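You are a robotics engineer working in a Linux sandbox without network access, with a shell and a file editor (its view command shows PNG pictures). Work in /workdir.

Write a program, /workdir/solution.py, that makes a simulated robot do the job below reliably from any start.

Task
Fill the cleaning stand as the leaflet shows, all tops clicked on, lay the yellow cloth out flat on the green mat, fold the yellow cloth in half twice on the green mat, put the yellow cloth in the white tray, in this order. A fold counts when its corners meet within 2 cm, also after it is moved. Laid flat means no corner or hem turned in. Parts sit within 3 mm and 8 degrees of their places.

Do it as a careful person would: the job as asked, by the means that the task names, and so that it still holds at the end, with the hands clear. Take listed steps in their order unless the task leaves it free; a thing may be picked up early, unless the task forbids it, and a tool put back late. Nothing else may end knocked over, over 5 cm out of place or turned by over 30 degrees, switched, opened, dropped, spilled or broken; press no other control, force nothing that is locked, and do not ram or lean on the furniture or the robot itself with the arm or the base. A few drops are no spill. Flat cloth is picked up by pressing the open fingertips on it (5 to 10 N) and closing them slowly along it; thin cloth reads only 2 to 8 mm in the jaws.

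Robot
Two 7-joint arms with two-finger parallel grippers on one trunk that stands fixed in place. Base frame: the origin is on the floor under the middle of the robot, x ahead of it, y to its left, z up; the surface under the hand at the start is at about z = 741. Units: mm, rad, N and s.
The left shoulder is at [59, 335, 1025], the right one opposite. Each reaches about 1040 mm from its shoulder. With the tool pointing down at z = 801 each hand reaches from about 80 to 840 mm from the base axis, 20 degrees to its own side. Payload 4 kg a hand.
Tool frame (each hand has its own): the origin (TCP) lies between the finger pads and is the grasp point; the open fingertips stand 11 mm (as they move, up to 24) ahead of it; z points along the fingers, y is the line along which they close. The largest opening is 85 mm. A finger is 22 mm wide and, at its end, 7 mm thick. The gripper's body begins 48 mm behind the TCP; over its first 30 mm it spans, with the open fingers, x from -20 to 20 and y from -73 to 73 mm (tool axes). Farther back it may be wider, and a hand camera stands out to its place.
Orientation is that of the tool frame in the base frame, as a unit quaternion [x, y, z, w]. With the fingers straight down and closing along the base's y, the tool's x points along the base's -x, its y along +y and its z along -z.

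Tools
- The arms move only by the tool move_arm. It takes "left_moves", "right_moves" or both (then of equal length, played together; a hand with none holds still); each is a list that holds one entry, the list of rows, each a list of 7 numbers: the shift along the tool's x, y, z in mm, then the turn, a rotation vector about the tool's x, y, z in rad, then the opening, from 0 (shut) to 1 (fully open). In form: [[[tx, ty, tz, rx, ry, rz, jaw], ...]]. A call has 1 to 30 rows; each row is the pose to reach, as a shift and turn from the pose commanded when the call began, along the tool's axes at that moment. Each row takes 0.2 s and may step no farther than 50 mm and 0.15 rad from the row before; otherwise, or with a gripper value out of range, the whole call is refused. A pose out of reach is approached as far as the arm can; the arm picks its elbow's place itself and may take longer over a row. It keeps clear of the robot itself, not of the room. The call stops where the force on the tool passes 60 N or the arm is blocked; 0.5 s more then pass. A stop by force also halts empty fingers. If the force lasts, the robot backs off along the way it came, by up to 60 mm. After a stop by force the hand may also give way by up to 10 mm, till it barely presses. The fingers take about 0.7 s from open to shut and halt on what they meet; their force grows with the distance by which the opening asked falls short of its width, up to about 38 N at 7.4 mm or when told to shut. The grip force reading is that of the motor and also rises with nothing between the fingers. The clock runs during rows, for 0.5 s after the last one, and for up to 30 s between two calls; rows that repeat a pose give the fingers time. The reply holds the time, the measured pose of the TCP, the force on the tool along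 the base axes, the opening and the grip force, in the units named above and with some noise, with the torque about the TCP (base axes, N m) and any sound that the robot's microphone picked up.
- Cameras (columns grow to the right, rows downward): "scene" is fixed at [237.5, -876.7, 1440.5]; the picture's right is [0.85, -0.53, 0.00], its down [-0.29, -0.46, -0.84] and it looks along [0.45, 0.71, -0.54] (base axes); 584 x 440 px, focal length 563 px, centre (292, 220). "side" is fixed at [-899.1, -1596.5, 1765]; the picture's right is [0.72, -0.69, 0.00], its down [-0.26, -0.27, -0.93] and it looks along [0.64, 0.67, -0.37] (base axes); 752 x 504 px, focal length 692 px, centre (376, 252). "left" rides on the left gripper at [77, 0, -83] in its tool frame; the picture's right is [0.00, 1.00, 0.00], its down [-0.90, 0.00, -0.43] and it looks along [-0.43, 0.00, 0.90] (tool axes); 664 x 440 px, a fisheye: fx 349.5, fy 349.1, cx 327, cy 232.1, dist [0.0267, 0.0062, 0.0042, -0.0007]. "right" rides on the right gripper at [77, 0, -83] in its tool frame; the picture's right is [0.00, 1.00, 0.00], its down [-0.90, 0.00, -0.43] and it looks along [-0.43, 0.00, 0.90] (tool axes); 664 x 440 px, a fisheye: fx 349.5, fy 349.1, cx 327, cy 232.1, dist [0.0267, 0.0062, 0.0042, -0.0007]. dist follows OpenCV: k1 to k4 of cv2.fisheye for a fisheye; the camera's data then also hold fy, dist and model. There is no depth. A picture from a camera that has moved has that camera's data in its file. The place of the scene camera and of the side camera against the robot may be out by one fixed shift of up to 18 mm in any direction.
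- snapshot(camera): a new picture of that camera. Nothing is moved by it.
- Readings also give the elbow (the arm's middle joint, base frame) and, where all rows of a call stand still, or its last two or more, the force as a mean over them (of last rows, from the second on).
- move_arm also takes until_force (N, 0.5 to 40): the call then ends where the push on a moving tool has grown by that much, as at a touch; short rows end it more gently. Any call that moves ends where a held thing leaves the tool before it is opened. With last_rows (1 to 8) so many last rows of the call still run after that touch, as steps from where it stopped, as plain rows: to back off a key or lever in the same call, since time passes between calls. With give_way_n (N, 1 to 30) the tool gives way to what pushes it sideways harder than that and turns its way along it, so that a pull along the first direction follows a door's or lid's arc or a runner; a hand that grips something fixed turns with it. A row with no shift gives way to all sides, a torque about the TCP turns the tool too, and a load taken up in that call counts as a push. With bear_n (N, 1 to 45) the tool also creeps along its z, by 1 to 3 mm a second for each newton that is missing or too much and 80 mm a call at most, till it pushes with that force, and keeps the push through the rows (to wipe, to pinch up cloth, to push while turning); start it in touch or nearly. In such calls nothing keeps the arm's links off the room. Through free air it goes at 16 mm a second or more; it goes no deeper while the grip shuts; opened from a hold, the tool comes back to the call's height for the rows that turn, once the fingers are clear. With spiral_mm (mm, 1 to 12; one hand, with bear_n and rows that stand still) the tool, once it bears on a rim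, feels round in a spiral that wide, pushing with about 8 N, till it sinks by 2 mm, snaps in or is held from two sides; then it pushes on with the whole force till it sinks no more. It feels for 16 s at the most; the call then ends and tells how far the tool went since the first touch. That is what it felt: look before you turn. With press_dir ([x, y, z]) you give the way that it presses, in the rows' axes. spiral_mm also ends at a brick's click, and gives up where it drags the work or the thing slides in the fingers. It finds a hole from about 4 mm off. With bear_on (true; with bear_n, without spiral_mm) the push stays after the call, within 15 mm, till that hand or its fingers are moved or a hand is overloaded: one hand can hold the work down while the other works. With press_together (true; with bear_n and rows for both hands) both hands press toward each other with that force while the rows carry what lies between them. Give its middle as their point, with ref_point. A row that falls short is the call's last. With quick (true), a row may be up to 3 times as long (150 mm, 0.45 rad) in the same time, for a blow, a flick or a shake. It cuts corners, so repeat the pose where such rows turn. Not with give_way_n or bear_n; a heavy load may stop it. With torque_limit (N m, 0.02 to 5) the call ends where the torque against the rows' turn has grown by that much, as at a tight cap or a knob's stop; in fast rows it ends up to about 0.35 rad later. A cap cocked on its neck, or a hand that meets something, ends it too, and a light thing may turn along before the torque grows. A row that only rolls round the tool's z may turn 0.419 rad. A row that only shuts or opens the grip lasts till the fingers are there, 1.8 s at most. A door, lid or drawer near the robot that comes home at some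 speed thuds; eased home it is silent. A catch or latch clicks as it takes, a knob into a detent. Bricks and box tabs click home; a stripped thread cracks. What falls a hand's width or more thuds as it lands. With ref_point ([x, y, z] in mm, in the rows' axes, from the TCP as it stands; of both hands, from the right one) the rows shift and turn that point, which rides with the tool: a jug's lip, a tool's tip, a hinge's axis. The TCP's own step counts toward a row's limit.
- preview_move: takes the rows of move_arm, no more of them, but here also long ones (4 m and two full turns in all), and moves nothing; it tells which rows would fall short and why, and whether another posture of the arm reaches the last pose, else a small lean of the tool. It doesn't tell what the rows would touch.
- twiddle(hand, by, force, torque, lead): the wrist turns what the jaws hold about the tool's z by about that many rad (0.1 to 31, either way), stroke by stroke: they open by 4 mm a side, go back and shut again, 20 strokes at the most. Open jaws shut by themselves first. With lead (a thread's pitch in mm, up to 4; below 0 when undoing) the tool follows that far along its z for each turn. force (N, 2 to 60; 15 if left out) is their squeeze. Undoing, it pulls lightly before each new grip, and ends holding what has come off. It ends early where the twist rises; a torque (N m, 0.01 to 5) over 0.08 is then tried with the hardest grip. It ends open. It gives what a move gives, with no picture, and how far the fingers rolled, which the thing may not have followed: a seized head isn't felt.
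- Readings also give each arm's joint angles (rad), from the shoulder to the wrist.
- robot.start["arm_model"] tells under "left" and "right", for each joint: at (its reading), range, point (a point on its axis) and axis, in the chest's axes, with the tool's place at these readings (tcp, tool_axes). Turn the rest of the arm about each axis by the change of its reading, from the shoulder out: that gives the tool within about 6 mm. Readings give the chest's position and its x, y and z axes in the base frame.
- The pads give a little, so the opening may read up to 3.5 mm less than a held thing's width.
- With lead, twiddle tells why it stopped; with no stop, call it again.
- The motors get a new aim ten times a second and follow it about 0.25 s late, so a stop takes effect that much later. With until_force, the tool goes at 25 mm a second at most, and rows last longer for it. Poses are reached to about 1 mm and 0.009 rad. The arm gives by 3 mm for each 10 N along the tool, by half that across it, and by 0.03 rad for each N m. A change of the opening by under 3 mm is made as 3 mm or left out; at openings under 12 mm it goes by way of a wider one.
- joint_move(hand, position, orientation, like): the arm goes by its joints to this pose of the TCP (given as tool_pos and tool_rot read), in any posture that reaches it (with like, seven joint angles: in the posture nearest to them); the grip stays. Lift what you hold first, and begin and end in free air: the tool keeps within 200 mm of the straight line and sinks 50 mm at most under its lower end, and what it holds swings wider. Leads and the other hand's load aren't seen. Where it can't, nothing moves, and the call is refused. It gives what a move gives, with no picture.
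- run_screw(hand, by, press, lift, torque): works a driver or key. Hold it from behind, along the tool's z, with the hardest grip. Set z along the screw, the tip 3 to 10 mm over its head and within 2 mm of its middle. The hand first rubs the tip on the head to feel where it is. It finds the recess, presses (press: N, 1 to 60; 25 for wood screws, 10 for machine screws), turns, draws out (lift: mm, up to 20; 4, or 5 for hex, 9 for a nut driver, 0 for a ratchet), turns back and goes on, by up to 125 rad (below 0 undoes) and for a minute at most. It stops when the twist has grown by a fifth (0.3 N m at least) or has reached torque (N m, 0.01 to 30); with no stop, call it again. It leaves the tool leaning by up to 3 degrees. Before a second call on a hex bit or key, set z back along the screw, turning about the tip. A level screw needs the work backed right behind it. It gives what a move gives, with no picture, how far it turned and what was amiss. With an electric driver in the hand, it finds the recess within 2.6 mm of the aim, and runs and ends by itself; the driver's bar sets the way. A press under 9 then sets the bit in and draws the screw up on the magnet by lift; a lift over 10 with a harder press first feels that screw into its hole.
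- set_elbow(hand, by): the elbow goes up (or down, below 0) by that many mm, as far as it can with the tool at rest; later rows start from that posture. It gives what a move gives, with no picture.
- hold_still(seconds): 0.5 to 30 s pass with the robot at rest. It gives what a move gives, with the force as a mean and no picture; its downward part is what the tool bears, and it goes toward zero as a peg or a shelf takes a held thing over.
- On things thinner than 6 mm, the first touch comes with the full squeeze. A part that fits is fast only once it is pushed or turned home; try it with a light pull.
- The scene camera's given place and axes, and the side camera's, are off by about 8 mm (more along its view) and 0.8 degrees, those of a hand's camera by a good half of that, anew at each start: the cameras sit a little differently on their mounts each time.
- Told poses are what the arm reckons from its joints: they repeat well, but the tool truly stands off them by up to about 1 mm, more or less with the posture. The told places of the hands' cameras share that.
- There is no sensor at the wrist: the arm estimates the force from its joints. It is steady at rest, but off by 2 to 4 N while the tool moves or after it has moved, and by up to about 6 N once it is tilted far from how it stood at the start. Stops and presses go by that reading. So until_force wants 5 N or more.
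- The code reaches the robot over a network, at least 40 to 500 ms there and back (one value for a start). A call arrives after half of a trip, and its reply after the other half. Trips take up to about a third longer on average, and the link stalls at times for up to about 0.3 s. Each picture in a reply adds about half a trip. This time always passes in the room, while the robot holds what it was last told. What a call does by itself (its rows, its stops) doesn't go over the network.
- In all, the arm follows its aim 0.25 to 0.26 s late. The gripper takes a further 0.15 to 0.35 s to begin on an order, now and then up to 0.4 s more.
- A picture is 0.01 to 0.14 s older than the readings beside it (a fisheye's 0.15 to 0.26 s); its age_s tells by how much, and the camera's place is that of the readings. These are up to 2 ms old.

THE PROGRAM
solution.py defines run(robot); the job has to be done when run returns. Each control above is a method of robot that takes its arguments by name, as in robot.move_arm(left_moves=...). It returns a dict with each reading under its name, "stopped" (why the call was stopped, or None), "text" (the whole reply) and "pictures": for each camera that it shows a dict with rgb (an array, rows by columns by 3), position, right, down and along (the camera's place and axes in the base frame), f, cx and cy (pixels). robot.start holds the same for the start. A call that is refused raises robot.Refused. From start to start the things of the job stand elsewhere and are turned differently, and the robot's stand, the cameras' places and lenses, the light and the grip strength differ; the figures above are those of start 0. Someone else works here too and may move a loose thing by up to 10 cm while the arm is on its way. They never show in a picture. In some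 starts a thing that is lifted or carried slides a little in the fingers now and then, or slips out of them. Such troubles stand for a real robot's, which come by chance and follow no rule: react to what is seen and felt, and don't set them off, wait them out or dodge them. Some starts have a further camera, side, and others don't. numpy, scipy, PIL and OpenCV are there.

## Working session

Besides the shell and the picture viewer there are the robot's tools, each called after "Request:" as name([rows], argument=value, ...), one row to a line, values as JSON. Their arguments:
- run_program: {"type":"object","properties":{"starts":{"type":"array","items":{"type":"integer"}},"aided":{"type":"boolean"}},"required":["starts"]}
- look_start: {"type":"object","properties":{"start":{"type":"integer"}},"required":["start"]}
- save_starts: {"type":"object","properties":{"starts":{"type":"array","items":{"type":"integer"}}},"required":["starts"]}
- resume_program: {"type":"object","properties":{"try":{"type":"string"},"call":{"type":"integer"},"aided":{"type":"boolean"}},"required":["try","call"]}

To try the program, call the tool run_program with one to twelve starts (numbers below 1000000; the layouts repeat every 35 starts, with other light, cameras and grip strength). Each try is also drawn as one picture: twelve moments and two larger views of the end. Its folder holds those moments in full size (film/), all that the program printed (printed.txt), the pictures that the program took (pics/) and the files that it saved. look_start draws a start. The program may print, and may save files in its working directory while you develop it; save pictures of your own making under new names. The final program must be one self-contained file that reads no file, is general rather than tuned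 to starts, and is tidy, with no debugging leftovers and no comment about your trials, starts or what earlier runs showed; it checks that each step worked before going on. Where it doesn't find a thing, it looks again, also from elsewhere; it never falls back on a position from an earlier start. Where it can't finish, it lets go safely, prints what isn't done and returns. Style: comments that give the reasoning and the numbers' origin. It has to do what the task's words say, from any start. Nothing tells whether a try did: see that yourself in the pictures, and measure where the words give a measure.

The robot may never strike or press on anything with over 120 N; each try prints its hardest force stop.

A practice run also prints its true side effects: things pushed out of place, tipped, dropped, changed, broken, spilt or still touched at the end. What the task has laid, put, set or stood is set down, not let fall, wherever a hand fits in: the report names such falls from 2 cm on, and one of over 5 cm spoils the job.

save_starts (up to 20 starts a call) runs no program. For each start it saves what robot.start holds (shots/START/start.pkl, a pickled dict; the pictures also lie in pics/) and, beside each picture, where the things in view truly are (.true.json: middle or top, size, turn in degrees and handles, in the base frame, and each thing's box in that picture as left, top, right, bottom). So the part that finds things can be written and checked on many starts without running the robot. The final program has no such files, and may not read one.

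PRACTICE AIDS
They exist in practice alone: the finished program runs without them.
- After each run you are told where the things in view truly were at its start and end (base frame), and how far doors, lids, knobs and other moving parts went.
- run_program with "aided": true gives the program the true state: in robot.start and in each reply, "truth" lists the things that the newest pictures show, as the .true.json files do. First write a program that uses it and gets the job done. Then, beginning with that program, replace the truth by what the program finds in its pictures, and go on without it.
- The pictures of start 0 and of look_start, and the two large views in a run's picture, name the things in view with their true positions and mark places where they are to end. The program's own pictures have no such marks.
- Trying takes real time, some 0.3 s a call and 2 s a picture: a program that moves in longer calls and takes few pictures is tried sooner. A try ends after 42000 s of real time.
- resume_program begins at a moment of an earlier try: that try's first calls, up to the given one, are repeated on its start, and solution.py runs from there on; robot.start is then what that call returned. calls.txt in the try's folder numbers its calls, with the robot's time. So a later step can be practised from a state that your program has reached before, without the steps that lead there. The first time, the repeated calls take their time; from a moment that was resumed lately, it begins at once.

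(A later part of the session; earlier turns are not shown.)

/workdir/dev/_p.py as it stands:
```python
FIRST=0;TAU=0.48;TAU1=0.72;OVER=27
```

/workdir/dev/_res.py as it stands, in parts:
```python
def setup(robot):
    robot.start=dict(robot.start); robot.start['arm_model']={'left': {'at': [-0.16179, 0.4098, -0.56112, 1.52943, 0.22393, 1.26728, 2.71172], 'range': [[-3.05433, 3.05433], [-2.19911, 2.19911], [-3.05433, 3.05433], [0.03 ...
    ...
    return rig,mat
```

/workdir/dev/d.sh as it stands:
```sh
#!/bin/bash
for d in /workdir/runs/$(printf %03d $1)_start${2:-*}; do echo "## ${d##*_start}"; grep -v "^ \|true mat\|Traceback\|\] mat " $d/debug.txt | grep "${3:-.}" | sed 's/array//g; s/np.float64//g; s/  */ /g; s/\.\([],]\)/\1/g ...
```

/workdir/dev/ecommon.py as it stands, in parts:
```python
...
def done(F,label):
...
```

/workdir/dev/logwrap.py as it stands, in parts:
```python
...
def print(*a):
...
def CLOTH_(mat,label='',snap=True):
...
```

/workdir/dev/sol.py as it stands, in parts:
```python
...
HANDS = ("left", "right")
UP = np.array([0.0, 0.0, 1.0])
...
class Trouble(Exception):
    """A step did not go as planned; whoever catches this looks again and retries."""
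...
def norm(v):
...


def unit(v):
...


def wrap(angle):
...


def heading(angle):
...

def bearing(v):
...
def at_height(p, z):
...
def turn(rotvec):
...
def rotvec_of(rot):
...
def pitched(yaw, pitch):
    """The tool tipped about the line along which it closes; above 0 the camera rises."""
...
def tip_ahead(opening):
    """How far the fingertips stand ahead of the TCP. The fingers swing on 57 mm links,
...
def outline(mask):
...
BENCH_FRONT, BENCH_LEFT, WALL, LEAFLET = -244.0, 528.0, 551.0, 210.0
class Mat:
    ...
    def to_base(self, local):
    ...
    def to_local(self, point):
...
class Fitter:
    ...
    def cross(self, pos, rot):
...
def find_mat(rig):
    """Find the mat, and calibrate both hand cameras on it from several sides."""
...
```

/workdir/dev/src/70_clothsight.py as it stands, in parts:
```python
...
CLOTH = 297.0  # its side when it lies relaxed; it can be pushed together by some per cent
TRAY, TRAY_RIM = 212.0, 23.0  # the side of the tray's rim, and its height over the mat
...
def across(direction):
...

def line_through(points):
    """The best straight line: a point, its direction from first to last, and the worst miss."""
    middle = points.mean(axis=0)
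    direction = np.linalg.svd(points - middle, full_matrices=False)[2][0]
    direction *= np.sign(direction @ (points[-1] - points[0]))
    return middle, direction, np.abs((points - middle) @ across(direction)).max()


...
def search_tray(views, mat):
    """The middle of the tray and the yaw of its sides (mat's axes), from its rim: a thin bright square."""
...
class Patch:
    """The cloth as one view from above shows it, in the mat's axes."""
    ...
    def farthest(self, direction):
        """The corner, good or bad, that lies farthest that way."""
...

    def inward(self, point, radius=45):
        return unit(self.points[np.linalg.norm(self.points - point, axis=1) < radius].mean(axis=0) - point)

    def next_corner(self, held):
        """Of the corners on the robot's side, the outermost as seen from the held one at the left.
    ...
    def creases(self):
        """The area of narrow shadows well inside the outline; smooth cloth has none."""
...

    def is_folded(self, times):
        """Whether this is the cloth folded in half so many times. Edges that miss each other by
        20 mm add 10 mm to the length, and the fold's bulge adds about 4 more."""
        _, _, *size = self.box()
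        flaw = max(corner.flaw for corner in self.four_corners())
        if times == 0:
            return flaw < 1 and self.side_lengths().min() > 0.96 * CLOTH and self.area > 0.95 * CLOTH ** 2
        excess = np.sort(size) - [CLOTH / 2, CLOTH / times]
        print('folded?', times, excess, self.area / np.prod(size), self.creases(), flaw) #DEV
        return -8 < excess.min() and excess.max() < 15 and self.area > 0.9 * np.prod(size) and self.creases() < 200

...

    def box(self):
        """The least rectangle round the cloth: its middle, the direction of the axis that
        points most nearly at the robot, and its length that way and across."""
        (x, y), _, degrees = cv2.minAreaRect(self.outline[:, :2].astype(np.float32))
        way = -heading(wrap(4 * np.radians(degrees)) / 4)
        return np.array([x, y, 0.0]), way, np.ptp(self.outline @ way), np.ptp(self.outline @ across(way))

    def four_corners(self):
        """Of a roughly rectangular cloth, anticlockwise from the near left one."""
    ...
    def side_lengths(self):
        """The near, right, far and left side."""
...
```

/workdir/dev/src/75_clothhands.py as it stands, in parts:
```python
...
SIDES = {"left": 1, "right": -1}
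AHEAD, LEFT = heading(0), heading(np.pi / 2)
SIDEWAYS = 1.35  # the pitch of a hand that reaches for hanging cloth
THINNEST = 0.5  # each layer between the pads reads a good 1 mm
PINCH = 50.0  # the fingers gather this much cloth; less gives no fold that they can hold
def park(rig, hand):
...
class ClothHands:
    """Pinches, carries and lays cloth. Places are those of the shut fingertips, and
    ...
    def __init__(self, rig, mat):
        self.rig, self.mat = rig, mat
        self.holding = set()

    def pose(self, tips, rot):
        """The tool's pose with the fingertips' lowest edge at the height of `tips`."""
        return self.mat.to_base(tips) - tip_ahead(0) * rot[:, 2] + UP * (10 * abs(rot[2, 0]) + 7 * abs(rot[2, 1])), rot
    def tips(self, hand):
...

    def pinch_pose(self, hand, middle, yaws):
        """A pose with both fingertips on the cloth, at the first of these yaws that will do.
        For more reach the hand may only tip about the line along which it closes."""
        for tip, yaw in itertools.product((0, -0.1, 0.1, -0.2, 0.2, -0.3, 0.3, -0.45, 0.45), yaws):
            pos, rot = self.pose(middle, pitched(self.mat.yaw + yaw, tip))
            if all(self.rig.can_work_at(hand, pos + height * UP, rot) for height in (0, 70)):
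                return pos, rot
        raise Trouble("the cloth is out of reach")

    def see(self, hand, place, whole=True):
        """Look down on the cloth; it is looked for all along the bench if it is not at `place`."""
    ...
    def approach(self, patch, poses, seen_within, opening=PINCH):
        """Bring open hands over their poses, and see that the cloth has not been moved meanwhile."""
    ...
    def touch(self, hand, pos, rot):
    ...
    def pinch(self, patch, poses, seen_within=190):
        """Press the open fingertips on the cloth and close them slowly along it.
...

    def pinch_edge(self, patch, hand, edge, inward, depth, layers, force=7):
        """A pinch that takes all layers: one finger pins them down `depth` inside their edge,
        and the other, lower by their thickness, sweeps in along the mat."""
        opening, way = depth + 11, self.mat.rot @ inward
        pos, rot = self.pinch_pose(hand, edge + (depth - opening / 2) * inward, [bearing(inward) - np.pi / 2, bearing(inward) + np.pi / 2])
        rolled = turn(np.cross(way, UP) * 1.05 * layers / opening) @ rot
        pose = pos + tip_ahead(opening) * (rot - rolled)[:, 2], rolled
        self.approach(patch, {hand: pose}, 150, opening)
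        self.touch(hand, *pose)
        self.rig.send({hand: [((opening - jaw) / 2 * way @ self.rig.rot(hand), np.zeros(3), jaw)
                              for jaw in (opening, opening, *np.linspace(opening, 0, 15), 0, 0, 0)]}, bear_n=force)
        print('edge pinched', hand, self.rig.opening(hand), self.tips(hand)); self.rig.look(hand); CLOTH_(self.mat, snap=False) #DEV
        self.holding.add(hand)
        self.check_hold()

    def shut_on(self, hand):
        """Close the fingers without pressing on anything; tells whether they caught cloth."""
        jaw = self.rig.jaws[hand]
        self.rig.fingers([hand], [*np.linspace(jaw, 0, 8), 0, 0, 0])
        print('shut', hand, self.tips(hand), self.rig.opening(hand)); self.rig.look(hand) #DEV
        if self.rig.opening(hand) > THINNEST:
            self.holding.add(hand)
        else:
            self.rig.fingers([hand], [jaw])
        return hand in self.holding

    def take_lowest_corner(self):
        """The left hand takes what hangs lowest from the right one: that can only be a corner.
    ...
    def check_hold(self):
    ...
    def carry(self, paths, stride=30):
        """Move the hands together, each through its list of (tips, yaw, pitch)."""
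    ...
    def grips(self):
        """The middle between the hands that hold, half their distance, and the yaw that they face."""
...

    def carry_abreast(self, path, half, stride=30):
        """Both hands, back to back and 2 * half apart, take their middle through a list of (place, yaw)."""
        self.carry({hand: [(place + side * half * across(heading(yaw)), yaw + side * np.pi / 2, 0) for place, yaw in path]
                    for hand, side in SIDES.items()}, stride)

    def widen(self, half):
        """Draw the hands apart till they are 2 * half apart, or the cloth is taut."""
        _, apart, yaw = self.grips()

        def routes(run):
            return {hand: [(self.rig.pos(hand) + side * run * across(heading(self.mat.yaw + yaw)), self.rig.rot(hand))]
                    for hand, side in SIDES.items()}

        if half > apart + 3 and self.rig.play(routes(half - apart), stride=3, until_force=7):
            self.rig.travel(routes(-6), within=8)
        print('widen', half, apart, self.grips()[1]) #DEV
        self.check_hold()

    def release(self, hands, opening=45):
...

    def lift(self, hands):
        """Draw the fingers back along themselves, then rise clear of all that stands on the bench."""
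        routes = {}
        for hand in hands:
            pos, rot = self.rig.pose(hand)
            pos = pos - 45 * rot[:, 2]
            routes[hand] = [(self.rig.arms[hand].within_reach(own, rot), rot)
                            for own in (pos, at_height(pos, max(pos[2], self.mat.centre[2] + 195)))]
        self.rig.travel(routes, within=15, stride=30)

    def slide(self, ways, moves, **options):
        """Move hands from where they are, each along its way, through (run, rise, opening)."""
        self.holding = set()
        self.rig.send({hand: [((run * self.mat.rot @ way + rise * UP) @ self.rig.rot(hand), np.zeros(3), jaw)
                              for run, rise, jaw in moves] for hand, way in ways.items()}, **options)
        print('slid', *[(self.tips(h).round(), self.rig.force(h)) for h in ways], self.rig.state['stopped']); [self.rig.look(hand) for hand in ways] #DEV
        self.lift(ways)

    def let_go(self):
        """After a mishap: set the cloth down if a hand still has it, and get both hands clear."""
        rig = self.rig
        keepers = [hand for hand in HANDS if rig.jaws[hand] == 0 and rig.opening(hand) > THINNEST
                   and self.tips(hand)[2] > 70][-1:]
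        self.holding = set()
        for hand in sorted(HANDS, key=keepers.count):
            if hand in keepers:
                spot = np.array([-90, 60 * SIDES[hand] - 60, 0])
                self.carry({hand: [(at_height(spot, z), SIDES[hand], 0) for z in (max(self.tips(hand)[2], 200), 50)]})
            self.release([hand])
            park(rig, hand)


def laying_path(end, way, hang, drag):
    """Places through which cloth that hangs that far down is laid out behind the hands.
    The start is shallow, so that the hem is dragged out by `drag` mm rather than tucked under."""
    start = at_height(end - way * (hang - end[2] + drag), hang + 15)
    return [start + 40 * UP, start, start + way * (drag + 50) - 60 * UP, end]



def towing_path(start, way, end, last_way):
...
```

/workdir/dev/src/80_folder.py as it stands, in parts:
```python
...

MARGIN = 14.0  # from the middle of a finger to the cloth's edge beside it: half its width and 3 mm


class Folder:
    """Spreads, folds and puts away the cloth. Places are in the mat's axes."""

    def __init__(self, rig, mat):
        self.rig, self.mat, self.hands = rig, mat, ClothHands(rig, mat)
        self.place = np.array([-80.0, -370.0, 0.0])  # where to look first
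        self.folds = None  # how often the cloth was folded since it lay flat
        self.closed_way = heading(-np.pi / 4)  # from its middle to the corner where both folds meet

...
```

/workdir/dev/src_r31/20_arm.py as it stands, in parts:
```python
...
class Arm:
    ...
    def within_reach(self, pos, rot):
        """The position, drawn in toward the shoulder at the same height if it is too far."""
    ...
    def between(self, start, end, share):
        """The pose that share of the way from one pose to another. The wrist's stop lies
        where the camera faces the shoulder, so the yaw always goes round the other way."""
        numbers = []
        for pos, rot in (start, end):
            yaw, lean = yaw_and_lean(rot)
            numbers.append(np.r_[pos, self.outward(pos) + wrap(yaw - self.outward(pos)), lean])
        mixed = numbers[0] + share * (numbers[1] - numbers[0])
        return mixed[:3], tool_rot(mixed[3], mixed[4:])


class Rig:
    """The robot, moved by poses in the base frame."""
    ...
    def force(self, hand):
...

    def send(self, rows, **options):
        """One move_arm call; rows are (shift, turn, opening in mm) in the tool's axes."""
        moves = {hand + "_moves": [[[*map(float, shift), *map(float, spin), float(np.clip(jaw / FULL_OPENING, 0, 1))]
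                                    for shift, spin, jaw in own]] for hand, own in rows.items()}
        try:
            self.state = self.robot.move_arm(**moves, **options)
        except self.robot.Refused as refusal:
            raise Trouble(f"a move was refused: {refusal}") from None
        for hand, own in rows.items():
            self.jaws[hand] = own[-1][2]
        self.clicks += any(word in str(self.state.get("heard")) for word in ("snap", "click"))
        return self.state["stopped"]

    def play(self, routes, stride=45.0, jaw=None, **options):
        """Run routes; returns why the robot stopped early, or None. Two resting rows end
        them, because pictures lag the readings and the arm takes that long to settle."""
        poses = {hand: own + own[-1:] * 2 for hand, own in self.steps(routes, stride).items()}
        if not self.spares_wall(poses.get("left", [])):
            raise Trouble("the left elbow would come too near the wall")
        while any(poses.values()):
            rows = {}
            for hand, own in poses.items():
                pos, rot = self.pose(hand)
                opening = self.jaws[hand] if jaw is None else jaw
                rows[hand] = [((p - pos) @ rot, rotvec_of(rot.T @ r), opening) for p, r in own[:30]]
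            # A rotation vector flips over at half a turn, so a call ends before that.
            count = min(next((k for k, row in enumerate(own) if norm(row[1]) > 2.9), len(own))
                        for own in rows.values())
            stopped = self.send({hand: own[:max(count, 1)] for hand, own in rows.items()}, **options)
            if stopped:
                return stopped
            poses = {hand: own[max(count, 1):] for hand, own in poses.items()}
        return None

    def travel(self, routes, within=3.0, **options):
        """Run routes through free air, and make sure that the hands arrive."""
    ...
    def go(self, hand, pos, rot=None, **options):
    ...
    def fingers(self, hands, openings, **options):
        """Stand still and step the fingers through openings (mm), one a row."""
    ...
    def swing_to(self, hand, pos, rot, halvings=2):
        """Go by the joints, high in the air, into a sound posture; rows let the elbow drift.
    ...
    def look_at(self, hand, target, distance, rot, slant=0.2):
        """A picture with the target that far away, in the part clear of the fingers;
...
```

View /workdir/view/a.png

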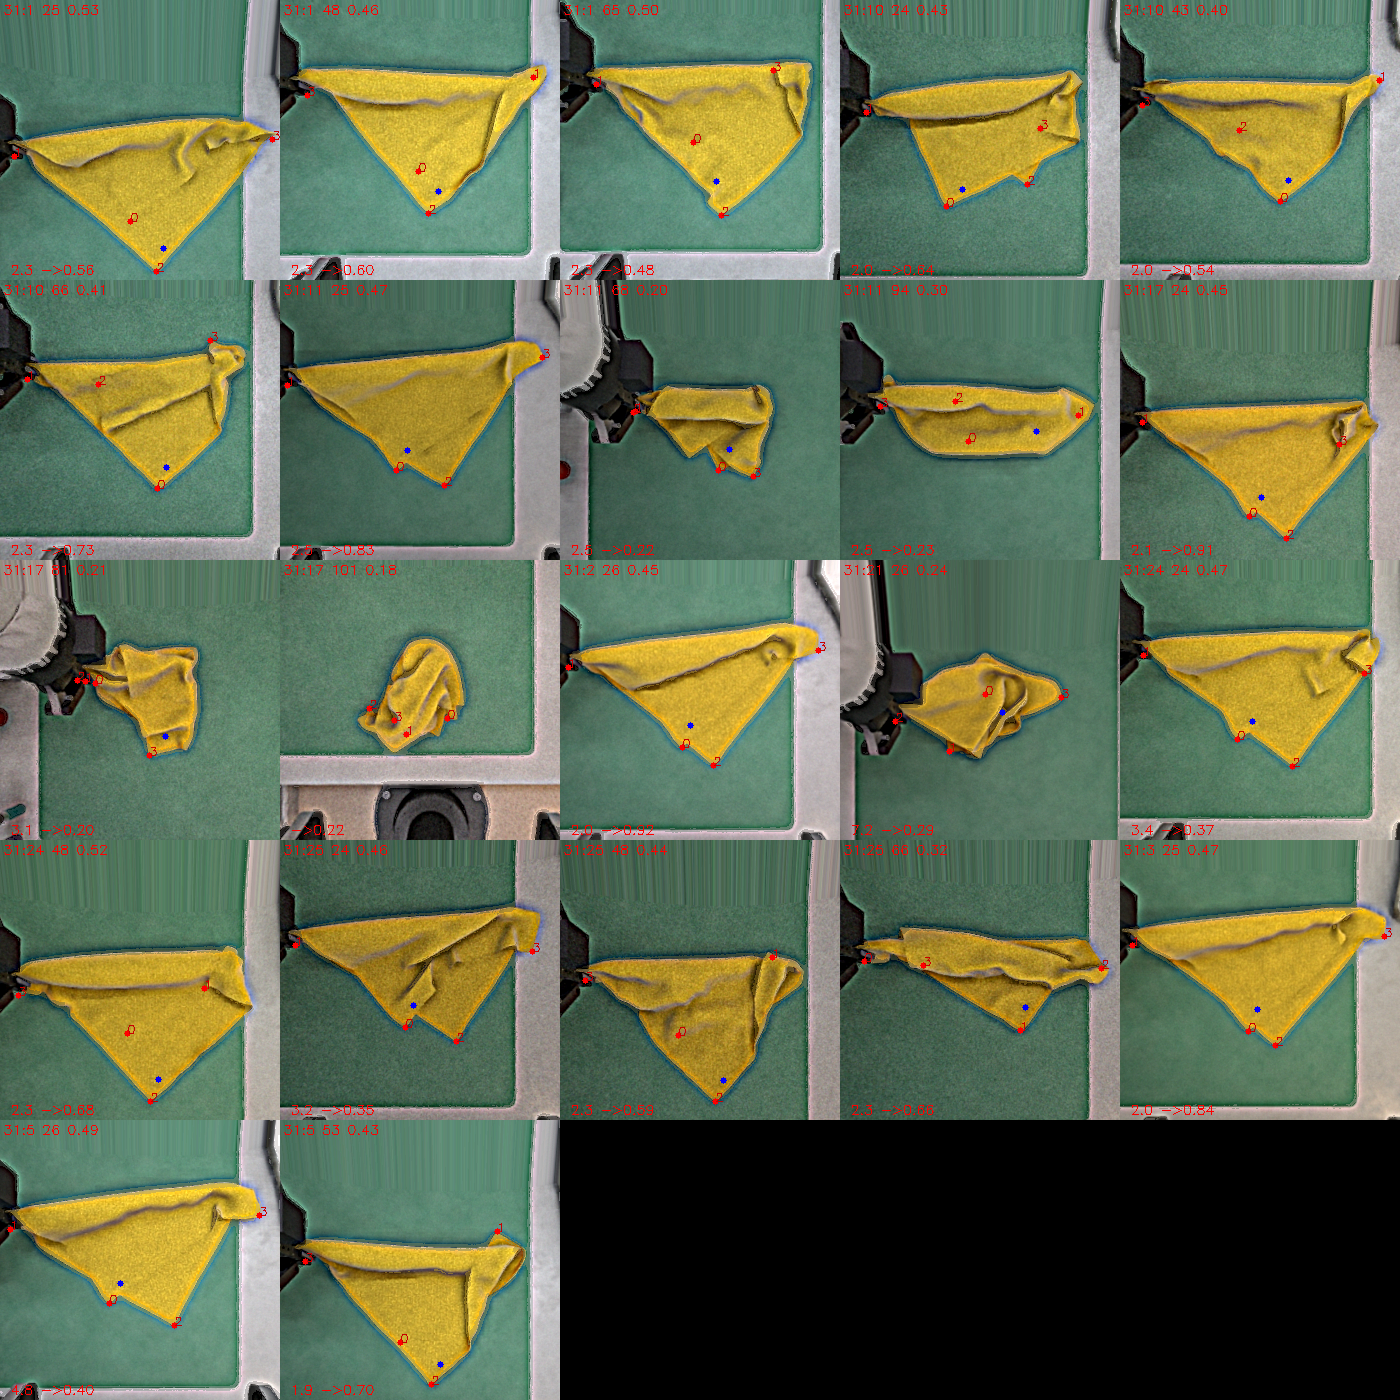

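```bash
cd /workdir && python3 - <<'E'
import re
def sub(f,a,b):
    s=open(f).read(); assert s.count(a)==1,(f,a,s.count(a)); open(f,'w').write(s.replace(a,b))
def cut(f,a,b,new):
    s=open(f).read(); i=s.index(a); j=s.index(b,i) if b else len(s); open(f,'w').write(s[:i]+new+s[j:])
f='dev/src/20_arm.py'
sub(f,'''        where the camera faces the shoulder, so the yaw always goes round the other way."""''','''        where the camera faces the shoulder, so a large turn goes round the other way."""''')
sub(f,'''        mixed = numbers[0] + share * (numbers[1] - numbers[0])
''','''        change = numbers[1] - numbers[0]
        if abs(wrap(change[3])) < 0.6:
            change[3] = wrap(change[3])
        mixed = numbers[0] + share * change
''')
f='dev/src/75_clothhands.py'
sub(f,'''        self.holding = set()

    def pose(''','''        self.holding = set()
        self.tray = None  # its middle and yaw

    def pose(''')
sub(f,'''        for tip, yaw in itertools.product((0, -0.1''','''        if abs(square_radius(middle, *self.tray) - TRAY / 2) < rim_gap:
            raise Trouble("the tray's rim is in the way")
        for tip, yaw in itertools.product((0, -0.1''')
sub(f,"def pinch_pose(self, hand, middle, yaws):","def pinch_pose(self, hand, middle, yaws, rim_gap=40):")
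cut(f,"    def pinch_edge(","    def shut_on(",'''    def pinch_corner(self, patch, corner, inward):
        """A pinch that takes all four layers of the folded cloth: one finger pins them down 32 mm
        inside the corner, and the other, lower by their thickness, sweeps in along the mat."""
        opening, way = 43, self.mat.rot @ inward
        pos, rot = self.pinch_pose("right", corner + (32 - opening / 2) * inward, [bearing(inward) - np.pi / 2], 32)
        rolled = turn(np.cross(way, UP) * 4 * LAYER / opening) @ rot
        pose = pos + tip_ahead(opening) * (rot - rolled)[:, 2], rolled
        self.approach(patch, {"right": pose}, 150, opening)
        self.touch("right", *pose)
        self.rig.send({"right": [((opening - jaw) / 2 * way @ self.rig.rot("right"), np.zeros(3), jaw)
                                 for jaw in (opening, opening, *np.linspace(opening, 0, 15), 0, 0, 0)]}, bear_n=9)
        print('edge pinched', self.rig.opening('right'), self.tips('right')); self.rig.look('right'); CLOTH_(self.mat, snap=False) #DEV
        self.holding.add("right")
        self.check_hold()

''')
sub(f,"THINNEST = 0.5  # each layer between the pads reads a good 1 mm","LAYER = 0.9  # the cloth's thickness under a fingertip\nTHINNEST = 0.5  # empty jaws read less")
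cut(f,"    def carry_abreast(","    def widen(",'''    def carry_abreast(self, path, half, stride=30):
        """Both hands, 2 * half apart, take their middle through a list of (place, yaw)."""
        turns = {hand: np.copysign(np.pi / 2, wrap(self.yaw(hand) - self.grips()[2])) for hand in HANDS}
        self.carry({hand: [(place + side * half * across(heading(yaw)), yaw + turns[hand], 0) for place, yaw in path]
                    for hand, side in SIDES.items()}, stride)

''')
cut(f,"    def lift(",None,'''    def lift(self, hands):
        """Draw the fingers back along themselves, then rise clear of all that stands on the bench."""
        routes = {}
        for hand in hands:
            pos, rot = self.rig.pose(hand)
            pos = pos - 45 * rot[:, 2]
            routes[hand] = [(self.rig.arms[hand].within_reach(own, rot), rot)
                            for own in (pos, at_height(pos, max(pos[2], self.mat.centre[2] + 195)))]
        if self.rig.play(routes, stride=30):  # the robot also stops where cloth parts from open fingers
            self.rig.travel({hand: own[-1:] for hand, own in routes.items()}, within=60, stride=30)

    def slide(self, ways, moves, **options):
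        """Move hands from where they are, each along its way, through (run, rise, opening)."""
        self.holding = set()
        self.rig.send({hand: [((run * self.mat.rot @ way + rise * UP) @ self.rig.rot(hand), np.zeros(3), jaw)
                              for run, rise, jaw in moves] for hand, way in ways.items()}, **options)
        print('slid', *[(self.tips(h).round(), self.rig.force(h)) for h in ways], self.rig.state['stopped']) #DEV
        self.lift(ways)

    def let_go(self):
        """After a mishap: set the cloth down if it still hangs from a hand, and get both hands clear."""
        rig = self.rig
        keepers = [hand for hand in HANDS if rig.jaws[hand] == 0 and rig.opening(hand) > THINNEST
                   and self.tips(hand)[2] > 130][-1:]
        self.holding = set()
        for hand in sorted(HANDS, key=keepers.count):
            with contextlib.suppress(Trouble):
                if hand in keepers:
                    spot = np.array([-60, 60 * SIDES[hand] - 60, 0])
                    self.carry({hand: [(at_height(spot, z), SIDES[hand], 0) for z in (max(self.tips(hand)[2], 200), 50)]})
            with contextlib.suppress(Trouble):
                self.release([hand])
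            if keepers:
                park(rig, hand)
        for hand in sorted(HANDS, key=lambda hand: rig.pos(hand)[0]):
            park(rig, hand)


def laying_path(end, way, hang, drag):
    """Places through which cloth that hangs that far down is laid out behind the hands.
    The start is shallow, so that the hem is dragged out by `drag` mm rather than tucked under."""
    start = at_height(end - way * (hang - end[2] + drag), hang + 15)
    return [start + 40 * UP, start, start + way * (drag + 50) - 60 * UP, end]
''')
f='dev/src/70_clothsight.py'
sub(f,'''def line_through(''','''def square_radius(points, middle, yaw):
    """Half the side of the least square with that middle and yaw that holds the points."""
    return np.abs(((points - middle) @ turn(yaw * UP))[..., :2]).max()


def line_through(''')
cut(f,"    def is_folded(","    def box(",'''    def is_flat(self):
        """Four true corners and the full size: no corner or hem is turned in."""
        return (max(corner.flaw for corner in self.four_corners()) < 1
                and self.side_lengths().min() > 0.96 * CLOTH and self.area > 0.95 * CLOTH ** 2)

    def is_rectangle(self, length, width, less=10, more=14):
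        """Whether it fills a rectangle of about that size. Edges that miss each other by
        20 mm in a fold add 10 mm to the length, and the fold's bulge adds about 4 more."""
        _, _, *size = self.box()
        excess = np.array(size) - [length, width]
        print('rectangle?', excess, self.area / np.prod(size), self.creases()) #DEV
        return -less < excess.min() and excess.max() < more and self.area > 0.88 * np.prod(size)

''')
f='dev/src/80_folder.py'
cut(f,"class Folder:",None,'''OVERHANG = 27.0  # enough of the strip beyond the bench's edge to be gripped; more would droop too far
STRIP_Y = -40.0  # where the strip is laid: the left hand stays well off the stand


class Folder:
    """Spreads, folds and puts away the cloth. Places are in the mat's axes."""

    def __init__(self, rig, mat):
        self.rig, self.mat, self.hands = rig, mat, ClothHands(rig, mat)
        self.place = np.array([-80.0, -370.0, 0.0])  # where to look first
        self.folds = 0  # how often the cloth was folded since it lay flat
        self.shakes = self.lays = 0  # how often it was shaken out, and laid again since
        self.towed_way = None  # once it is on its way to the tray: from its middle to where both folds meet

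    def look(self):
        park(self.rig, "left")
        patch = self.hands.see("right", self.place)
        self.place = patch.middle
        return patch

    def find_tray(self):
        views = [self.rig.look_at("right", self.mat.to_base([200, -320, 0]), 380, pitched(self.mat.yaw + yaw, 0.75), 0.36)
                 for yaw in (-0.5, 0.3)]
        self.hands.tray = search_tray(views, self.mat)

    def lay_abreast(self, end, way, hang, drag, half=0.0, yaw=0.0):
        """Lift the cloth with both hands until it hangs free, turn to face `yaw`, stretch it to twice
        `half` if it is held closer, and lay it out toward `way`; the hands' middle ends at `end`."""
        hands = self.hands
        middle, apart, facing = hands.grips()
        hands.carry({hand: [(at_height(hands.tips(hand), max(90, middle[2])), hands.yaw(hand), 0)] for hand in HANDS})
        top, *path = laying_path(np.array(end, float), way, hang, drag)
        hands.carry_abreast(list(zip(np.linspace(at_height(middle, top[2]), top, 7), np.linspace(facing, yaw, 7))), apart)
        hands.widen(half)
        half = hands.grips()[1] if half > apart else apart
        print('abreast', half, *[self.rig.force(h) for h in HANDS]); CLOTH_(self.mat, 'hang') #DEV
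        hands.carry_abreast([(place, yaw) for place in path], half, stride=25)
        self.place = at_height(end - way * hang / 3, 0)

    def pluck(self, patch):
        """Take hold of a heap near its rim, by a pleat that stands up: a pinch pressed through
        its many layers would leave a pucker that does not fall out. Tells whether it found one."""
        hands, poses = self.hands, []
        for angle in (2.0, 0.8, -0.4, 3.2, -1.6):
            rim = patch.outline[np.argmax(patch.outline @ heading(angle))]
            inward = patch.inward(rim)
            yaws = sorted(wrap(bearing(inward) + np.array([0, np.pi])), key=lambda yaw: abs(yaw + 0.3))
            with contextlib.suppress(Trouble):
                poses.append(hands.pinch_pose("right", rim + 30 * inward, yaws))
        for pos, rot in poses[:3]:
            hands.approach(patch, {"right": (pos, rot)}, 0)
            self.rig.go("right", pos + 12 * UP, rot, stride=12)
            if hands.shut_on("right"):
                return True
            hands.lift(["right"])
        return False

    def pinch_top_layer(self, patch):
        """Pinch near the best corner at which the fingers find room."""
        for point in [corner.tip + 40 * patch.inward(corner.tip) for corner in patch.corners] + [patch.middle]:
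            try:
                pose = self.hands.pinch_pose("right", point, wrap(bearing(patch.middle - point) + np.array([0, np.pi])))
            except Trouble:
                continue
            return self.hands.pinch(patch, {"right": pose}, 70)
        raise Trouble("there is no place to pinch the cloth")

    def take_corner(self, patch):
        """Hang the cloth up by any point, and end with a corner in the left hand, level with that.
        A pleat may hold layers together that should fall apart, so every other time it is pinched."""
        hands = self.hands
        if self.shakes % 2 == 0 or not self.pluck(patch):
            self.pinch_top_layer(patch)
        hands.carry({"right": [(at_height(hands.tips("right"), 70), hands.yaw("right"), 0),
                               (at_height(patch.middle, 300), hands.yaw("right"), 0),
                               (at_height(self.mat.to_local([530, -130, 0]), 480), -np.pi / 2, 0)]})
        if not any(hands.take_lowest_corner() for _ in range(3)):
            raise Trouble("the fingers miss the hanging corner")
        middle, half, _ = hands.grips()
        angles = np.linspace(0.3, np.pi / 2, 5)
        hands.carry({hand: [(middle + side * (half - 8) * (np.sin(angle) * LEFT - np.cos(angle) * UP), yaw,
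                             -SIDEWAYS * np.cos(angle) * (hand == "left"))
                            for angle, yaw in zip(angles, np.linspace(hands.yaw(hand), side * np.pi / 2, 5))]
                     for hand, side in SIDES.items()})

    def shake_out(self, patch):
        """Laid out by a corner and any other point, the cloth lies doubled and shows a neighbouring
        corner. The right hand changes over to that, and laid out by those two it lies open."""
        hands = self.hands
        self.shakes, self.lays = self.shakes + 1, 0
        self.take_corner(patch)
        self.lay_abreast([45, 112 - hands.grips()[1], 45], AHEAD, 235, 100)
        held = at_height(hands.tips("left"), 0)
        for attempt in range(3):
            hands.release(["right"])
            patch = hands.see("right", self.place - 40 * LEFT, whole=False)
            if not 0.3 < patch.area / CLOTH ** 2 < 0.68:  # still a bundle, or open already
                return hands.release(["left"])
            corner = patch.farthest(-AHEAD - 0.3 * LEFT) if attempt else patch.next_corner(held)
            along = corner.edges[1]
            print('next', corner.tip, corner.flaw, norm(corner.tip - held), along @ unit(held - corner.tip)) #DEV
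            grip = corner.tip + MARGIN * along + (6 + 35 * (attempt == 2) + PINCH / 2) * across(-along)
            hands.pinch(patch, {"right": hands.pinch_pose("right", grip, bearing(-along) + np.array([0, 0.3, 0.6, 0.9]))}, 70)
            if self.rig.opening("right") < 3:  # one layer, doubled; two would keep the cloth folded
                break
        half = CLOTH / 2 - 22 if norm(corner.tip - held) < CLOTH else 0
        self.lay_abreast([45, 112 - max(half, hands.grips()[1]), 45], AHEAD, 255, 75, half)
        hands.release(HANDS)

    def pinch_abreast(self, patch, left, right, inside, left_turn=0.0):
        """Pinch with both hands at the ends of a line, and that far beyond it."""
        along = unit(left - right)
        shift, yaw = -inside * across(along), bearing(along)
        self.hands.pinch(patch, {"right": self.hands.pinch_pose("right", right + MARGIN * along + shift, [yaw - np.pi]),
                                 "left": self.hands.pinch_pose("left", left - MARGIN * along + shift, [yaw + left_turn])})

    def lay_flat(self):
        """Lay the cloth, held by two corners, toward the robot and on over the bench's edge, where the
        pinched hem falls out by its weight. Then draw it back onto the mat, pressing on its far corners."""
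        hands = self.hands
        self.lay_abreast([BENCH_FRONT - 30, 0, 20], -AHEAD, 255, 110)
        hands.release(HANDS)
        patch, poses, ways = self.look(), {}, {}
        for hand in ("right", "left"):
            outward = AHEAD + SIDES[hand] * LEFT
            start = patch.farthest(outward).tip - 22 * outward
            end = (CLOTH / 2 - 22) * outward - 30 * AHEAD
            poses[hand], ways[hand] = hands.pose(start, hands.pinch_pose(hand, end, [0])[1]), end - start
        hands.approach(patch, poses, 120, 0)
        for hand, pose in poses.items():
            hands.touch(hand, *pose)
        hands.slide(ways, [(share, 0, 0) for share in (0, 0, *np.linspace(0, 1, 20), 1, 1)], bear_n=6)
        self.place = -30 * AHEAD

    def spread(self, patch):
        """One step toward a flat cloth."""
        left, right = patch.four_corners()[:2]
        span = norm(left.tip - right.tip) / CLOTH
        self.folds, self.towed_way, self.lays = 0, None, self.lays + 1
        if self.lays > 4 or patch.area < 0.45 * CLOTH ** 2 or not 0.6 < span < 1.05:
            self.shake_out(patch)
        elif max(left.flaw, right.flaw) < 1 and span > 0.9:
            self.pinch_abreast(patch, left.point, right.point, 8 + PINCH / 2)
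            self.lay_flat()
        else:  # laid away from the robot, it ends with the edge that hung free on the near side
            self.pinch_abreast(patch, left.tip, right.tip, 8 + PINCH / 2)
            self.lay_abreast([45, -15, 45], AHEAD, 245, 75)
            self.hands.release(HANDS)

    def fold_once(self, patch):
        """Lifted by its middle line, the cloth hangs in two equal halves. It is laid on the mat so, with
        an end of that strip toward the robot, and then drawn on till this end is over the bench's edge."""
        hands = self.hands
        near_left, near_right, far_right, far_left = (corner.point for corner in patch.four_corners())
        self.pinch_abreast(patch, (near_left + far_left) / 2, (near_right + far_right) / 2, 0, -np.pi)
        end = np.array([BENCH_FRONT - OVERHANG + CLOTH / 2, STRIP_Y - CLOTH / 4 + PINCH / 2, 8])
        self.lay_abreast(end + [85, 85, 0], -LEFT, (CLOTH - PINCH) / 2, 70, yaw=np.pi / 2)
        self.rig.fingers(HANDS, [0] * 5)  # time to settle
        hands.carry_abreast([(end, np.pi / 2)], hands.grips()[1], stride=25)
        self.place = at_height(end + CLOTH / 6 * LEFT, 0)
        # The fold stands between the fingers; as they open, the rear ones tip it over.
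        hands.slide(dict.fromkeys(HANDS, -LEFT),
                    [(2, 0, 20), (6, 0, 40), (14, 0, 60), (24, 0, 60), (34, 2, 60), (44, 10, 60), (48, 30, 60)])

    def fold_again(self, patch):
        """From both sides the hands take the strip's overhanging end by its faces, which is the one sure way
        to get both layers, and turn it over onto the far end by rolling their wrists."""
        rig, mat, way = self.rig, self.mat, -patch.box()[1]
        corners = dict(zip(("right", "left"), (corner.point for corner in patch.four_corners()[2:])))

        def pose(hand, inside, z, opening, angle=0.0, forward=0.0):
            """With the lower fingertip that far inside the strip's side, after that much of the half turn."""
            side, share = SIDES[hand], (1 - np.cos(angle)) / 2
            # The fingers' links pass the bench with 3 mm to spare. As the end is let go it springs
            # forward by 13 mm, and its sag draws the open side in by 5.
            run = (corners[hand][0] - BENCH_FRONT + 23) / way[0]
            tip = (corners[hand] + (share * (2 * run - CLOTH - 13) - run + forward) * way
                   + (5 * share - side * inside) * across(way) + z * UP)
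            dip = 0.47 + 0.25 * (angle / np.pi - np.sin(angle))  # as little as keeps the hand off the bench
            rot = (turn((mat.yaw + share * bearing(way)) * UP) @ turn(side * dip * AHEAD) @ turn(angle * LEFT)
                   @ np.column_stack([AHEAD, side * UP, -side * LEFT]))
            return mat.to_base(tip) + rot @ [0, np.copysign(opening / 2, rot[2, 1]), -tip_ahead(opening)], rot

        def move(stages):
            rows = {hand: [(*rig.row_to(hand, *pose(hand, *stage)), stage[2]) for stage in stages + stages[-1:] * 2]
                    for hand in HANDS}
            return rig.send(rows)

        for hand in ("right", "left"):
            rig.jaws[hand] = 60
            rig.swing_to(hand, *pose(hand, -70, 80, 60, forward=45))
        rig.travel({hand: [pose(hand, -70, 25, 60)] for hand in HANDS}, stride=25, within=1.5)
        rig.travel({hand: [pose(hand, -35, -40, 60), pose(hand, 22, -40, 60)] for hand in HANDS}, stride=10, until_force=14)
        [rig.look(h) for h in HANDS] #DEV
        move([(22, -8 - 32 * opening / 60, opening) for opening in np.linspace(54, 0, 10)])
        print('faces', [(rig.opening(h), rig.force(h)) for h in HANDS]); CLOTH_(mat, 'shut') #DEV
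        self.hands.holding = set(HANDS)
        self.hands.check_hold()
        if stopped := move([(27, 24 * angle / np.pi + 105 * np.sin(angle) - 8, 0, angle)
                            for angle in np.linspace(0, np.pi, 27)[1:]]):
            raise Trouble(stopped)
        print('flipped', [(rig.opening(h), rig.force(h)) for h in HANDS]); CLOTH_(mat, 'flipped') #DEV
        self.hands.holding = set()
        move([(inside, 16, 14, np.pi) for inside in (27, 27, 27, 27, 27, 27, 20, 13, 6, -1, -8, -15)])
        self.hands.lift(HANDS)
        self.place = (corners["left"] + corners["right"]) / 2 - CLOTH / 4 * way

    def put_away(self, patch):
        """Hung up, the folded cloth would fall open. So it is towed, lying, by the corner where all
        its layers are joined. It turns with the hand, most easily about a point 135 mm behind it."""
        hands, (centre, yaw) = self.hands, self.hands.tray
        corner = patch.farthest(self.towed_way).point
        way = unit(corner - patch.middle)
        hands.pinch_corner(patch, corner, -way)

        def tow(stages):
            """Through (turning point, direction, height of the fingertips)."""
            try:
                hands.carry({"right": [(pivot + 135 * heading(angle) + z * UP, angle + np.pi / 2, 0)
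                                       for pivot, angle, z in stages]}, stride=15)
                CLOTH_(self.mat, 'tow %s %.1f' % (hands.tips('right').round(), self.rig.opening('right'))) #DEV
            finally:
                self.towed_way = heading(hands.yaw("right") - np.pi / 2)
                self.place = at_height(hands.tips("right"), 0) - 60 * self.towed_way

        first = at_height(hands.tips("right"), 0) - 135 * way
        diagonal = min(yaw + np.pi / 4 * np.array([-3, -1, 1]), key=lambda angle: abs(angle - bearing(centre - first)))
        last, height = centre - 85 * heading(diagonal), TRAY_RIM + 25
        course = bearing(last - first) if norm(last - first) > 120 else bearing(way)
        tow([(first, angle, 20 + 28 * (norm(last - first) < 250)) for angle in np.linspace(bearing(way), course, 5)]
            + [(pivot, course, height) for pivot in np.linspace(first, last, 8)[1:]]
            + [(last, angle, height - 5) for angle in np.linspace(course, diagonal, 4)[1:]])
        # The tail shows how the cloth lies in the fingers; it is set straight and in the middle of the tray.
        tail = Patch(self.rig.look("right"), self.mat).farthest_from(hands.tips("right"))
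        lying = at_height(hands.tips("right"), 0) - tail
        skew = np.clip(wrap(bearing(lying) - diagonal), -0.45, 0.45)
        print('tail', tail, norm(lying), np.degrees([bearing(way), course, diagonal, skew]), self.rig.rot('right')[:, 2]) #DEV
        pivot = centre + 58 * heading(diagonal) - 135 * heading(diagonal - skew)
        tow([(pivot, diagonal - skew, z) for z in (height - 5, 22)])
        hands.release(["right"], 30)

    def is_strip(self, patch):
        """Whether the first fold is good and has its end over the bench's edge."""
        overhangs = [BENCH_FRONT + CLOTH - corner.point[0] for corner in patch.four_corners()[2:]]
        print('overhangs', overhangs) #DEV
        return (patch.is_rectangle(CLOTH - 12, CLOTH / 2, less=20) and patch.creases() < 200
                and np.allclose(overhangs, OVERHANG, atol=10))

    def step(self):
        """Look at the cloth and do what comes next; tells whether all is done."""
        if self.hands.tray is None or self.folds == 2:
            park(self.rig, "left")
            self.find_tray()
        patch = self.look()
        on_mat = square_radius(patch.outline, np.zeros(3), 0) < self.mat.half + 5
        if self.towed_way is not None and patch.is_rectangle(CLOTH / 2, CLOTH / 2, less=25, more=22):
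            print('in tray', square_radius(patch.outline, *self.hands.tray) - TRAY / 2) #DEV
            if square_radius(patch.outline, *self.hands.tray) < TRAY / 2 + 5:
                return True
            self.put_away(patch)
        elif self.folds == 2 and on_mat and patch.is_rectangle(CLOTH / 2, CLOTH / 2) and patch.creases() < 200:
            self.towed_way = -AHEAD - LEFT
            self.put_away(patch)
        elif self.folds == 1 and self.is_strip(patch):
            self.fold_again(patch)
            self.folds = 2
        elif on_mat and patch.is_flat():
            print('FLAT', patch.creases()) #DEV
            self.fold_once(patch)
            self.folds = 1
        else:
            self.spread(patch)
        return False
''')
s=open(f).read(); s=s.replace("half its width and 3 mm\n\n\nOVERHANG","half its width and 3 mm\nOVERHANG"); open(f,'w').write(s)
sub('dev/src/70_clothsight.py',"    def inward(",'''    def farthest_from(self, point):
        return self.outline[np.argmax(np.linalg.norm(self.outline - point, axis=1))]

    def inward(''')
f='dev/src/20_arm.py'
sub(f,"    def send(self",'''    def row_to(self, hand, pos, rot):
        """The shift and turn, in the tool's axes, from where the hand is to that pose."""
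        return (pos - self.pos(hand)) @ self.rot(hand), rotvec_of(self.rot(hand).T @ rot)

    def send(self''')
sub(f,'''            rows = {}
            for hand, own in poses.items():
                pos, rot = self.pose(hand)
                opening = self.jaws[hand] if jaw is None else jaw
                rows[hand] = [((p - pos) @ rot, rotvec_of(rot.T @ r), opening) for p, r in own[:30]]
''','''            rows = {hand: [(*self.row_to(hand, *pose), self.jaws[hand] if jaw is None else jaw) for pose in own[:30]]
                    for hand, own in poses.items()}
''')
E
cat > dev/ed.py <<'E'
def sub(f,a,b):
    import glob; f=glob.glob('/workdir/dev/src/%s*.py'%f)[0]; s=open(f).read(); assert s.count(a)==1,(f,a,s.count(a)); open(f,'w').write(s.replace(a,b))
def cut(f,a,b,new):
    import glob; f=glob.glob('/workdir/dev/src/%s*.py'%f)[0]; s=open(f).read(); i=s.index(a); j=s.index(b,i) if b else len(s); open(f,'w').write(s[:i]+new+s[j:])
E
cat > dev/e8.py <<'E'

def main(robot):
    rig=Rig(robot); mat=find_mat(rig); F=Folder(rig,mat)
    for k in range(10):
        try:
            print('=====',k,F.folds,rig.state['time_s'])
            if F.step(): print('DONE',k); return
        except Trouble as t:
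            print('TROUBLE',t); F.hands.let_go()
E
cat > dev/e11.py <<'E'
def main(robot):
    rig,mat=setup(robot); F=Folder(rig,mat); F.place=np.array([-20,-10,0.]); F.folds=FOLDS
    if RELAY: F.find_tray(); F.spread(F.look())
    for k in range(STEPS):
        print('=====',k,F.folds,rig.state['time_s'])
        if F.step(): print('DONE',k); return
E
echo "FOLDS=0;RELAY=1;STEPS=4" > dev/_p.py; dev/res.sh 22:0 dev/_p.py dev/e11.py; cat dev/cs.py
```

```text
import sys,glob,re
# cs.py RUN : one-line story of the cloth stage
for d in sorted(glob.glob('/workdir/runs/%03d_start*'%int(sys.argv[1])),key=lambda d:int(d.split('start')[1])):
    o=[]
    for l in open(d+'/debug.txt'):
        m=re.match(r'\[(\d+)\|p(\d+)\] (.*)',l)
        if not m:
            if 'Error' in l or 'Trouble:' in l: o.append('EXC '+l.strip()[-60:])
            continue
        p,t=int(m[2])-1,m[3].replace('np.float64',''); w=t.split()
        if w[0]=='=====': o.append('|')
        elif w[0]=='patch': o.append('%s#%d'%(w[2][1:] if w[2][0]=='0' else w[2],p))
        elif w[0]=='shut': o.append(w[1][0]+w[-1])
        elif w[0]=='pinched': o.append('P'+'/'.join(re.findall(r"', ([\d.]+),",t)))
        elif w[0]=='edge': o.append('E'+w[3])
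        elif w[0]=='DEPTH': o.append('d'+w[1])
        elif w[0]=='overhang': o.append('oh%.0f'%float(w[1]))
        elif w[0] in('FLAT','DONE'): o.append(w[0])
        elif w[0]=='TROUBLE': o.append('!('+t[8:][-38:]+')')
    print(d.split('start')[1]+':',' '.join(o))
```

Request:
resume_program(try="022_start0", call=238, aided=true)

```text
start 0: the program ran to its end; ended at 991 s after 137 calls; force stops 0; side effects: none; picture: runs/047_start0/film.png
truly, at the start (base frame, mm): screen spray bottle middle [447.0, 433.0, 783.0], turned -11.0 degrees; dust blower bulb middle [584.0, 410.0, 780.0], turned -148.0 degrees; glue remover bottle middle [454.0, 357.0, 773.0], turned -65.0 degrees; swab tube middle [455.0, 510.0, 776.0], turned -33.0 degrees; lens brush middle [438.0, 301.0, 774.0], turned -79.0 degrees; spray cap middle [518.0, 258.0, 752.0], turned 13.0 degrees; blower nozzle middle [590.0, 303.0, 747.0], turned -52.0 degrees; dropper cap middle [519.0, 337.0, 748.0], turned -89.0 degrees; swab cap middle [444.0, 252.0, 748.0], turned 75.0 degrees; yellow cloth middle [495.0, -374.0, 758.0], its own corners [[580.0, -338.0, 740.0], [553.0, -418.0, 740.0], [424.0, -395.0, 740.0], [416.0, -272.0, 740.0]], 29% lying open; green mat top [586.0, 11.0, 741.0], turned -93.0 degrees; tray top [771.0, -354.0, 743.0], turned -55.0 degrees; cleaning stand middle [675.0, 336.0, 754.0], turned -93.0 degrees
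truly, at the end (base frame, mm): screen spray bottle middle [447.0, 433.0, 783.0], turned -11.0 degrees; dust blower bulb middle [584.0, 410.0, 780.0], turned -148.0 degrees; glue remover bottle middle [454.0, 357.0, 773.0], turned -65.0 degrees; swab tube middle [455.0, 510.0, 776.0], turned -33.0 degrees; lens brush middle [438.0, 301.0, 774.0], turned -79.0 degrees; spray cap middle [518.0, 258.0, 752.0], turned 13.0 degrees; blower nozzle middle [590.0, 303.0, 747.0], turned -52.0 degrees; dropper cap middle [519.0, 337.0, 748.0], turned -89.0 degrees; swab cap middle [444.0, 252.0, 748.0], turned 75.0 degrees; yellow cloth middle [761.0, -346.0, 748.0], its own corners [[779.0, -247.0, 747.0], [779.0, -250.0, 745.0], [782.0, -249.0, 744.0], [779.0, -249.0, 749.0]], 26% lying open; green mat top [586.0, 11.0, 741.0], turned -93.0 degrees; tray top [771.0, -354.0, 743.0], turned -55.0 degrees; white tray middle [771.0, -354.0, 752.0], turned -55.0 degrees
truly, parts that move: teal mailer left inner wall turns from 90 (shut) to 0 (open) degrees: 0 at the start, 0 to 0 on the way, 0 at the end; teal mailer left wall top turns from 90 (shut) to 0 (open) degrees: 0 at the start, 0 to 0 on the way, 0 at the end; teal mailer left back ear turns from 90 (shut) to 0 (open) degrees: 0 at the start, 0 to 0 on the way, 0 at the end; teal mailer left outer wall turns from 90 (shut) to 0 (open) degrees: 0 at the start, 0 to 0 on the way, 0 at the end; teal mailer left lid wing turns from 90 (shut) to 0 (open) degrees: 0 at the start, 0 to 0 on the way, 0 at the end
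real 530 s; DONE 3
```

```bash
cd /workdir && dev/d.sh 47 0 . 150 | grep -v "felt\|still"
```

```text
## 0
[6|p2] tray (np.float32(0.96773833), ([ 204.5, -354. , 0. ]), (0.674601836602553)) [ 769.64 -355.38 740.67] 35.239772940553856
[11|p3] patch True 0.99 box [296. 304] [297. 294. 299. 294] [0.5 0.5 0.5 0.2]
[11|p3] CLOTH [[127, 137, 1], [123, -160, 1], [-169, -155, 1], [-167, 138, 1]] 0.99 t 667.9
[23|p5] pinched ('right', 2.4, (2.1)) ('left', 2.8, (7.4))
[27|p7] widen 0.0 133.1896446260277 133.1896446260277
[27|p7] abreast 133.1902515210523 [ 1.6 -0.6 -0.5] [ 0.3 -1.1 0.2]
[28|p8] CLOTH hang [[87, 170, 82], [72, -121, 60], [63, -147, 297], [58, 146, 301]] 0.08 t 705.8
[36|p9] patch True 0.72 box [223. 300] [297. 222. 299. 196] [0.4 0.4 0.6 0.3]
[36|p9] CLOTH [[-54, 171, 1], [-31, -124, 1], [-254, -147, -77], [-252, 145, -101]] 0.74 t 730.3
[48|p11] slid (([ 96, -125, 2]), ([-2.6, 0.6, 6.8])) (([ 96, 125, 2]), ([-1.9, 3.3, 6.8])) None
[49|p11] ===== 0 0 763.4
[54|p12] patch True 1.02 box [301. 301] [299. 299. 299. 298] [0.3 0.4 0.5 0.4]
[54|p12] CLOTH [[119, 146, 1], [116, -150, 1], [-180, -147, 1], [-177, 150, 2]] 1.0 t 776.9
[54|p12] FLAT 0
[66|p14] pinched ('right', 2.4, (2.0)) ('left', 2.4, (2.4))
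[70|p16] widen 0.0 134.06008892995757 134.06008892995757
[70|p16] abreast 134.1240010182765 [3.2 0.7 0.7] [-0.3 -1.5 -1.2]
[71|p17] CLOTH hang [[-183, 198, 44], [113, 200, 56], [117, 193, 56], [-179, 192, 44]] 0.11 t 817.2
[75|p17] slid (([-257, -137, 38]), ([ 0. , 1. , -0.4])) (([ 12, -137, 38]), ([ 0.9, 0.3, -1.1])) None
[76|p17] ===== 1 1 828.9
[81|p18] patch True 0.50 box [295. 152] [149. 295. 149. 294] [0.7 1. 0.2 0.6]
[81|p18] CLOTH [[-270, 39, -15], [22, 44, 2], [26, 42, 1], [-268, 37, -15]] 0.5 t 842.4
[81|p18] overhangs [(24.98642012991155), (26.616231549754392)]
[81|p18] rectangle? [9.63 3.42] 0.982344079586451 0
[90|p20] faces [(2.4, ([-1.6, -2.5, 3.2])), (2.4, ([ 0.5, 4.2, -0.3]))]
[91|p21] CLOTH shut [[-276, 35, 4], [16, 44, 2], [23, 42, 1], [-273, 34, 2]] 0.49 t 872.5
[92|p21] flipped [(2.4, ([ 0.9, -3.9, 3.6])), (2.4, ([2.7, 4.1, 0.2]))]
[93|p22] CLOTH flipped [[15, 42, 30], [16, 44, 2], [23, 42, 1], [19, 39, 29]] 0.25 t 879.1
[95|p22] ===== 2 2 885.3
[103|p24] tray (np.float32(0.969736), ([ 204.5, -354. , 0. ]), (0.674601836602553)) [ 769.64 -355.38 740.67] 35.239772940553856
[108|p25] patch True 0.26 box [150. 160] [157. 143. 161. 146] [0.6 0.4 1.6 0.6]
[108|p25] CLOTH [[20, 54, 3], [17, 45, 2], [23, 42, 1], [18, 52, 5]] 0.26 t 926.0
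[108|p25] rectangle? [ 1.26 11.93] 0.9620187610690979 0
[115|p26] edge pinched 3.2 [-92.83 -82.39 2.62]
[116|p27] CLOTH [[18, 53, 3], [15, 45, 2], [22, 42, 1], [15, 52, 5]] 0.24 t 940.9
[119|p28] CLOTH tow [ 199. -404. 43] 3.2 [[207, -245, 6], [207, -247, 4], [209, -246, 3], [208, -246, 8]] 0.23 t 954.1
[120|p29] tail [ 203.9 -241.15 0. ] 162.9384322088248 [-130.5 -52.91 -96.35 4.7 ] [-0. -0. -1]
[122|p30] CLOTH tow [ 198. -412. 22] 3.2 [[207, -245, 6], [208, -247, 4], [211, -247, 3], [209, -247, 8]] 0.24 t 956.4
[124|p30] ===== 3 2 960.8
[132|p32] tray (np.float32(0.9710661), ([ 204.5, -354. , 0. ]), (0.674601836602553)) [ 769.64 -355.38 740.67] 35.239772940553856
[137|p33] patch True 0.25 box [151. 152] [148. 151. 151. 145] [0.3 0.5 0.7 0.5]
[137|p33] CLOTH [[207, -245, 6], [208, -248, 4], [211, -247, 3], [208, -247, 8]] 0.26 t 990.2
[137|p33] rectangle? [2.72 3.22] 0.9713917340371075 0
[137|p33] in tray -20.311004514055696
[137|p33] DONE 3
```

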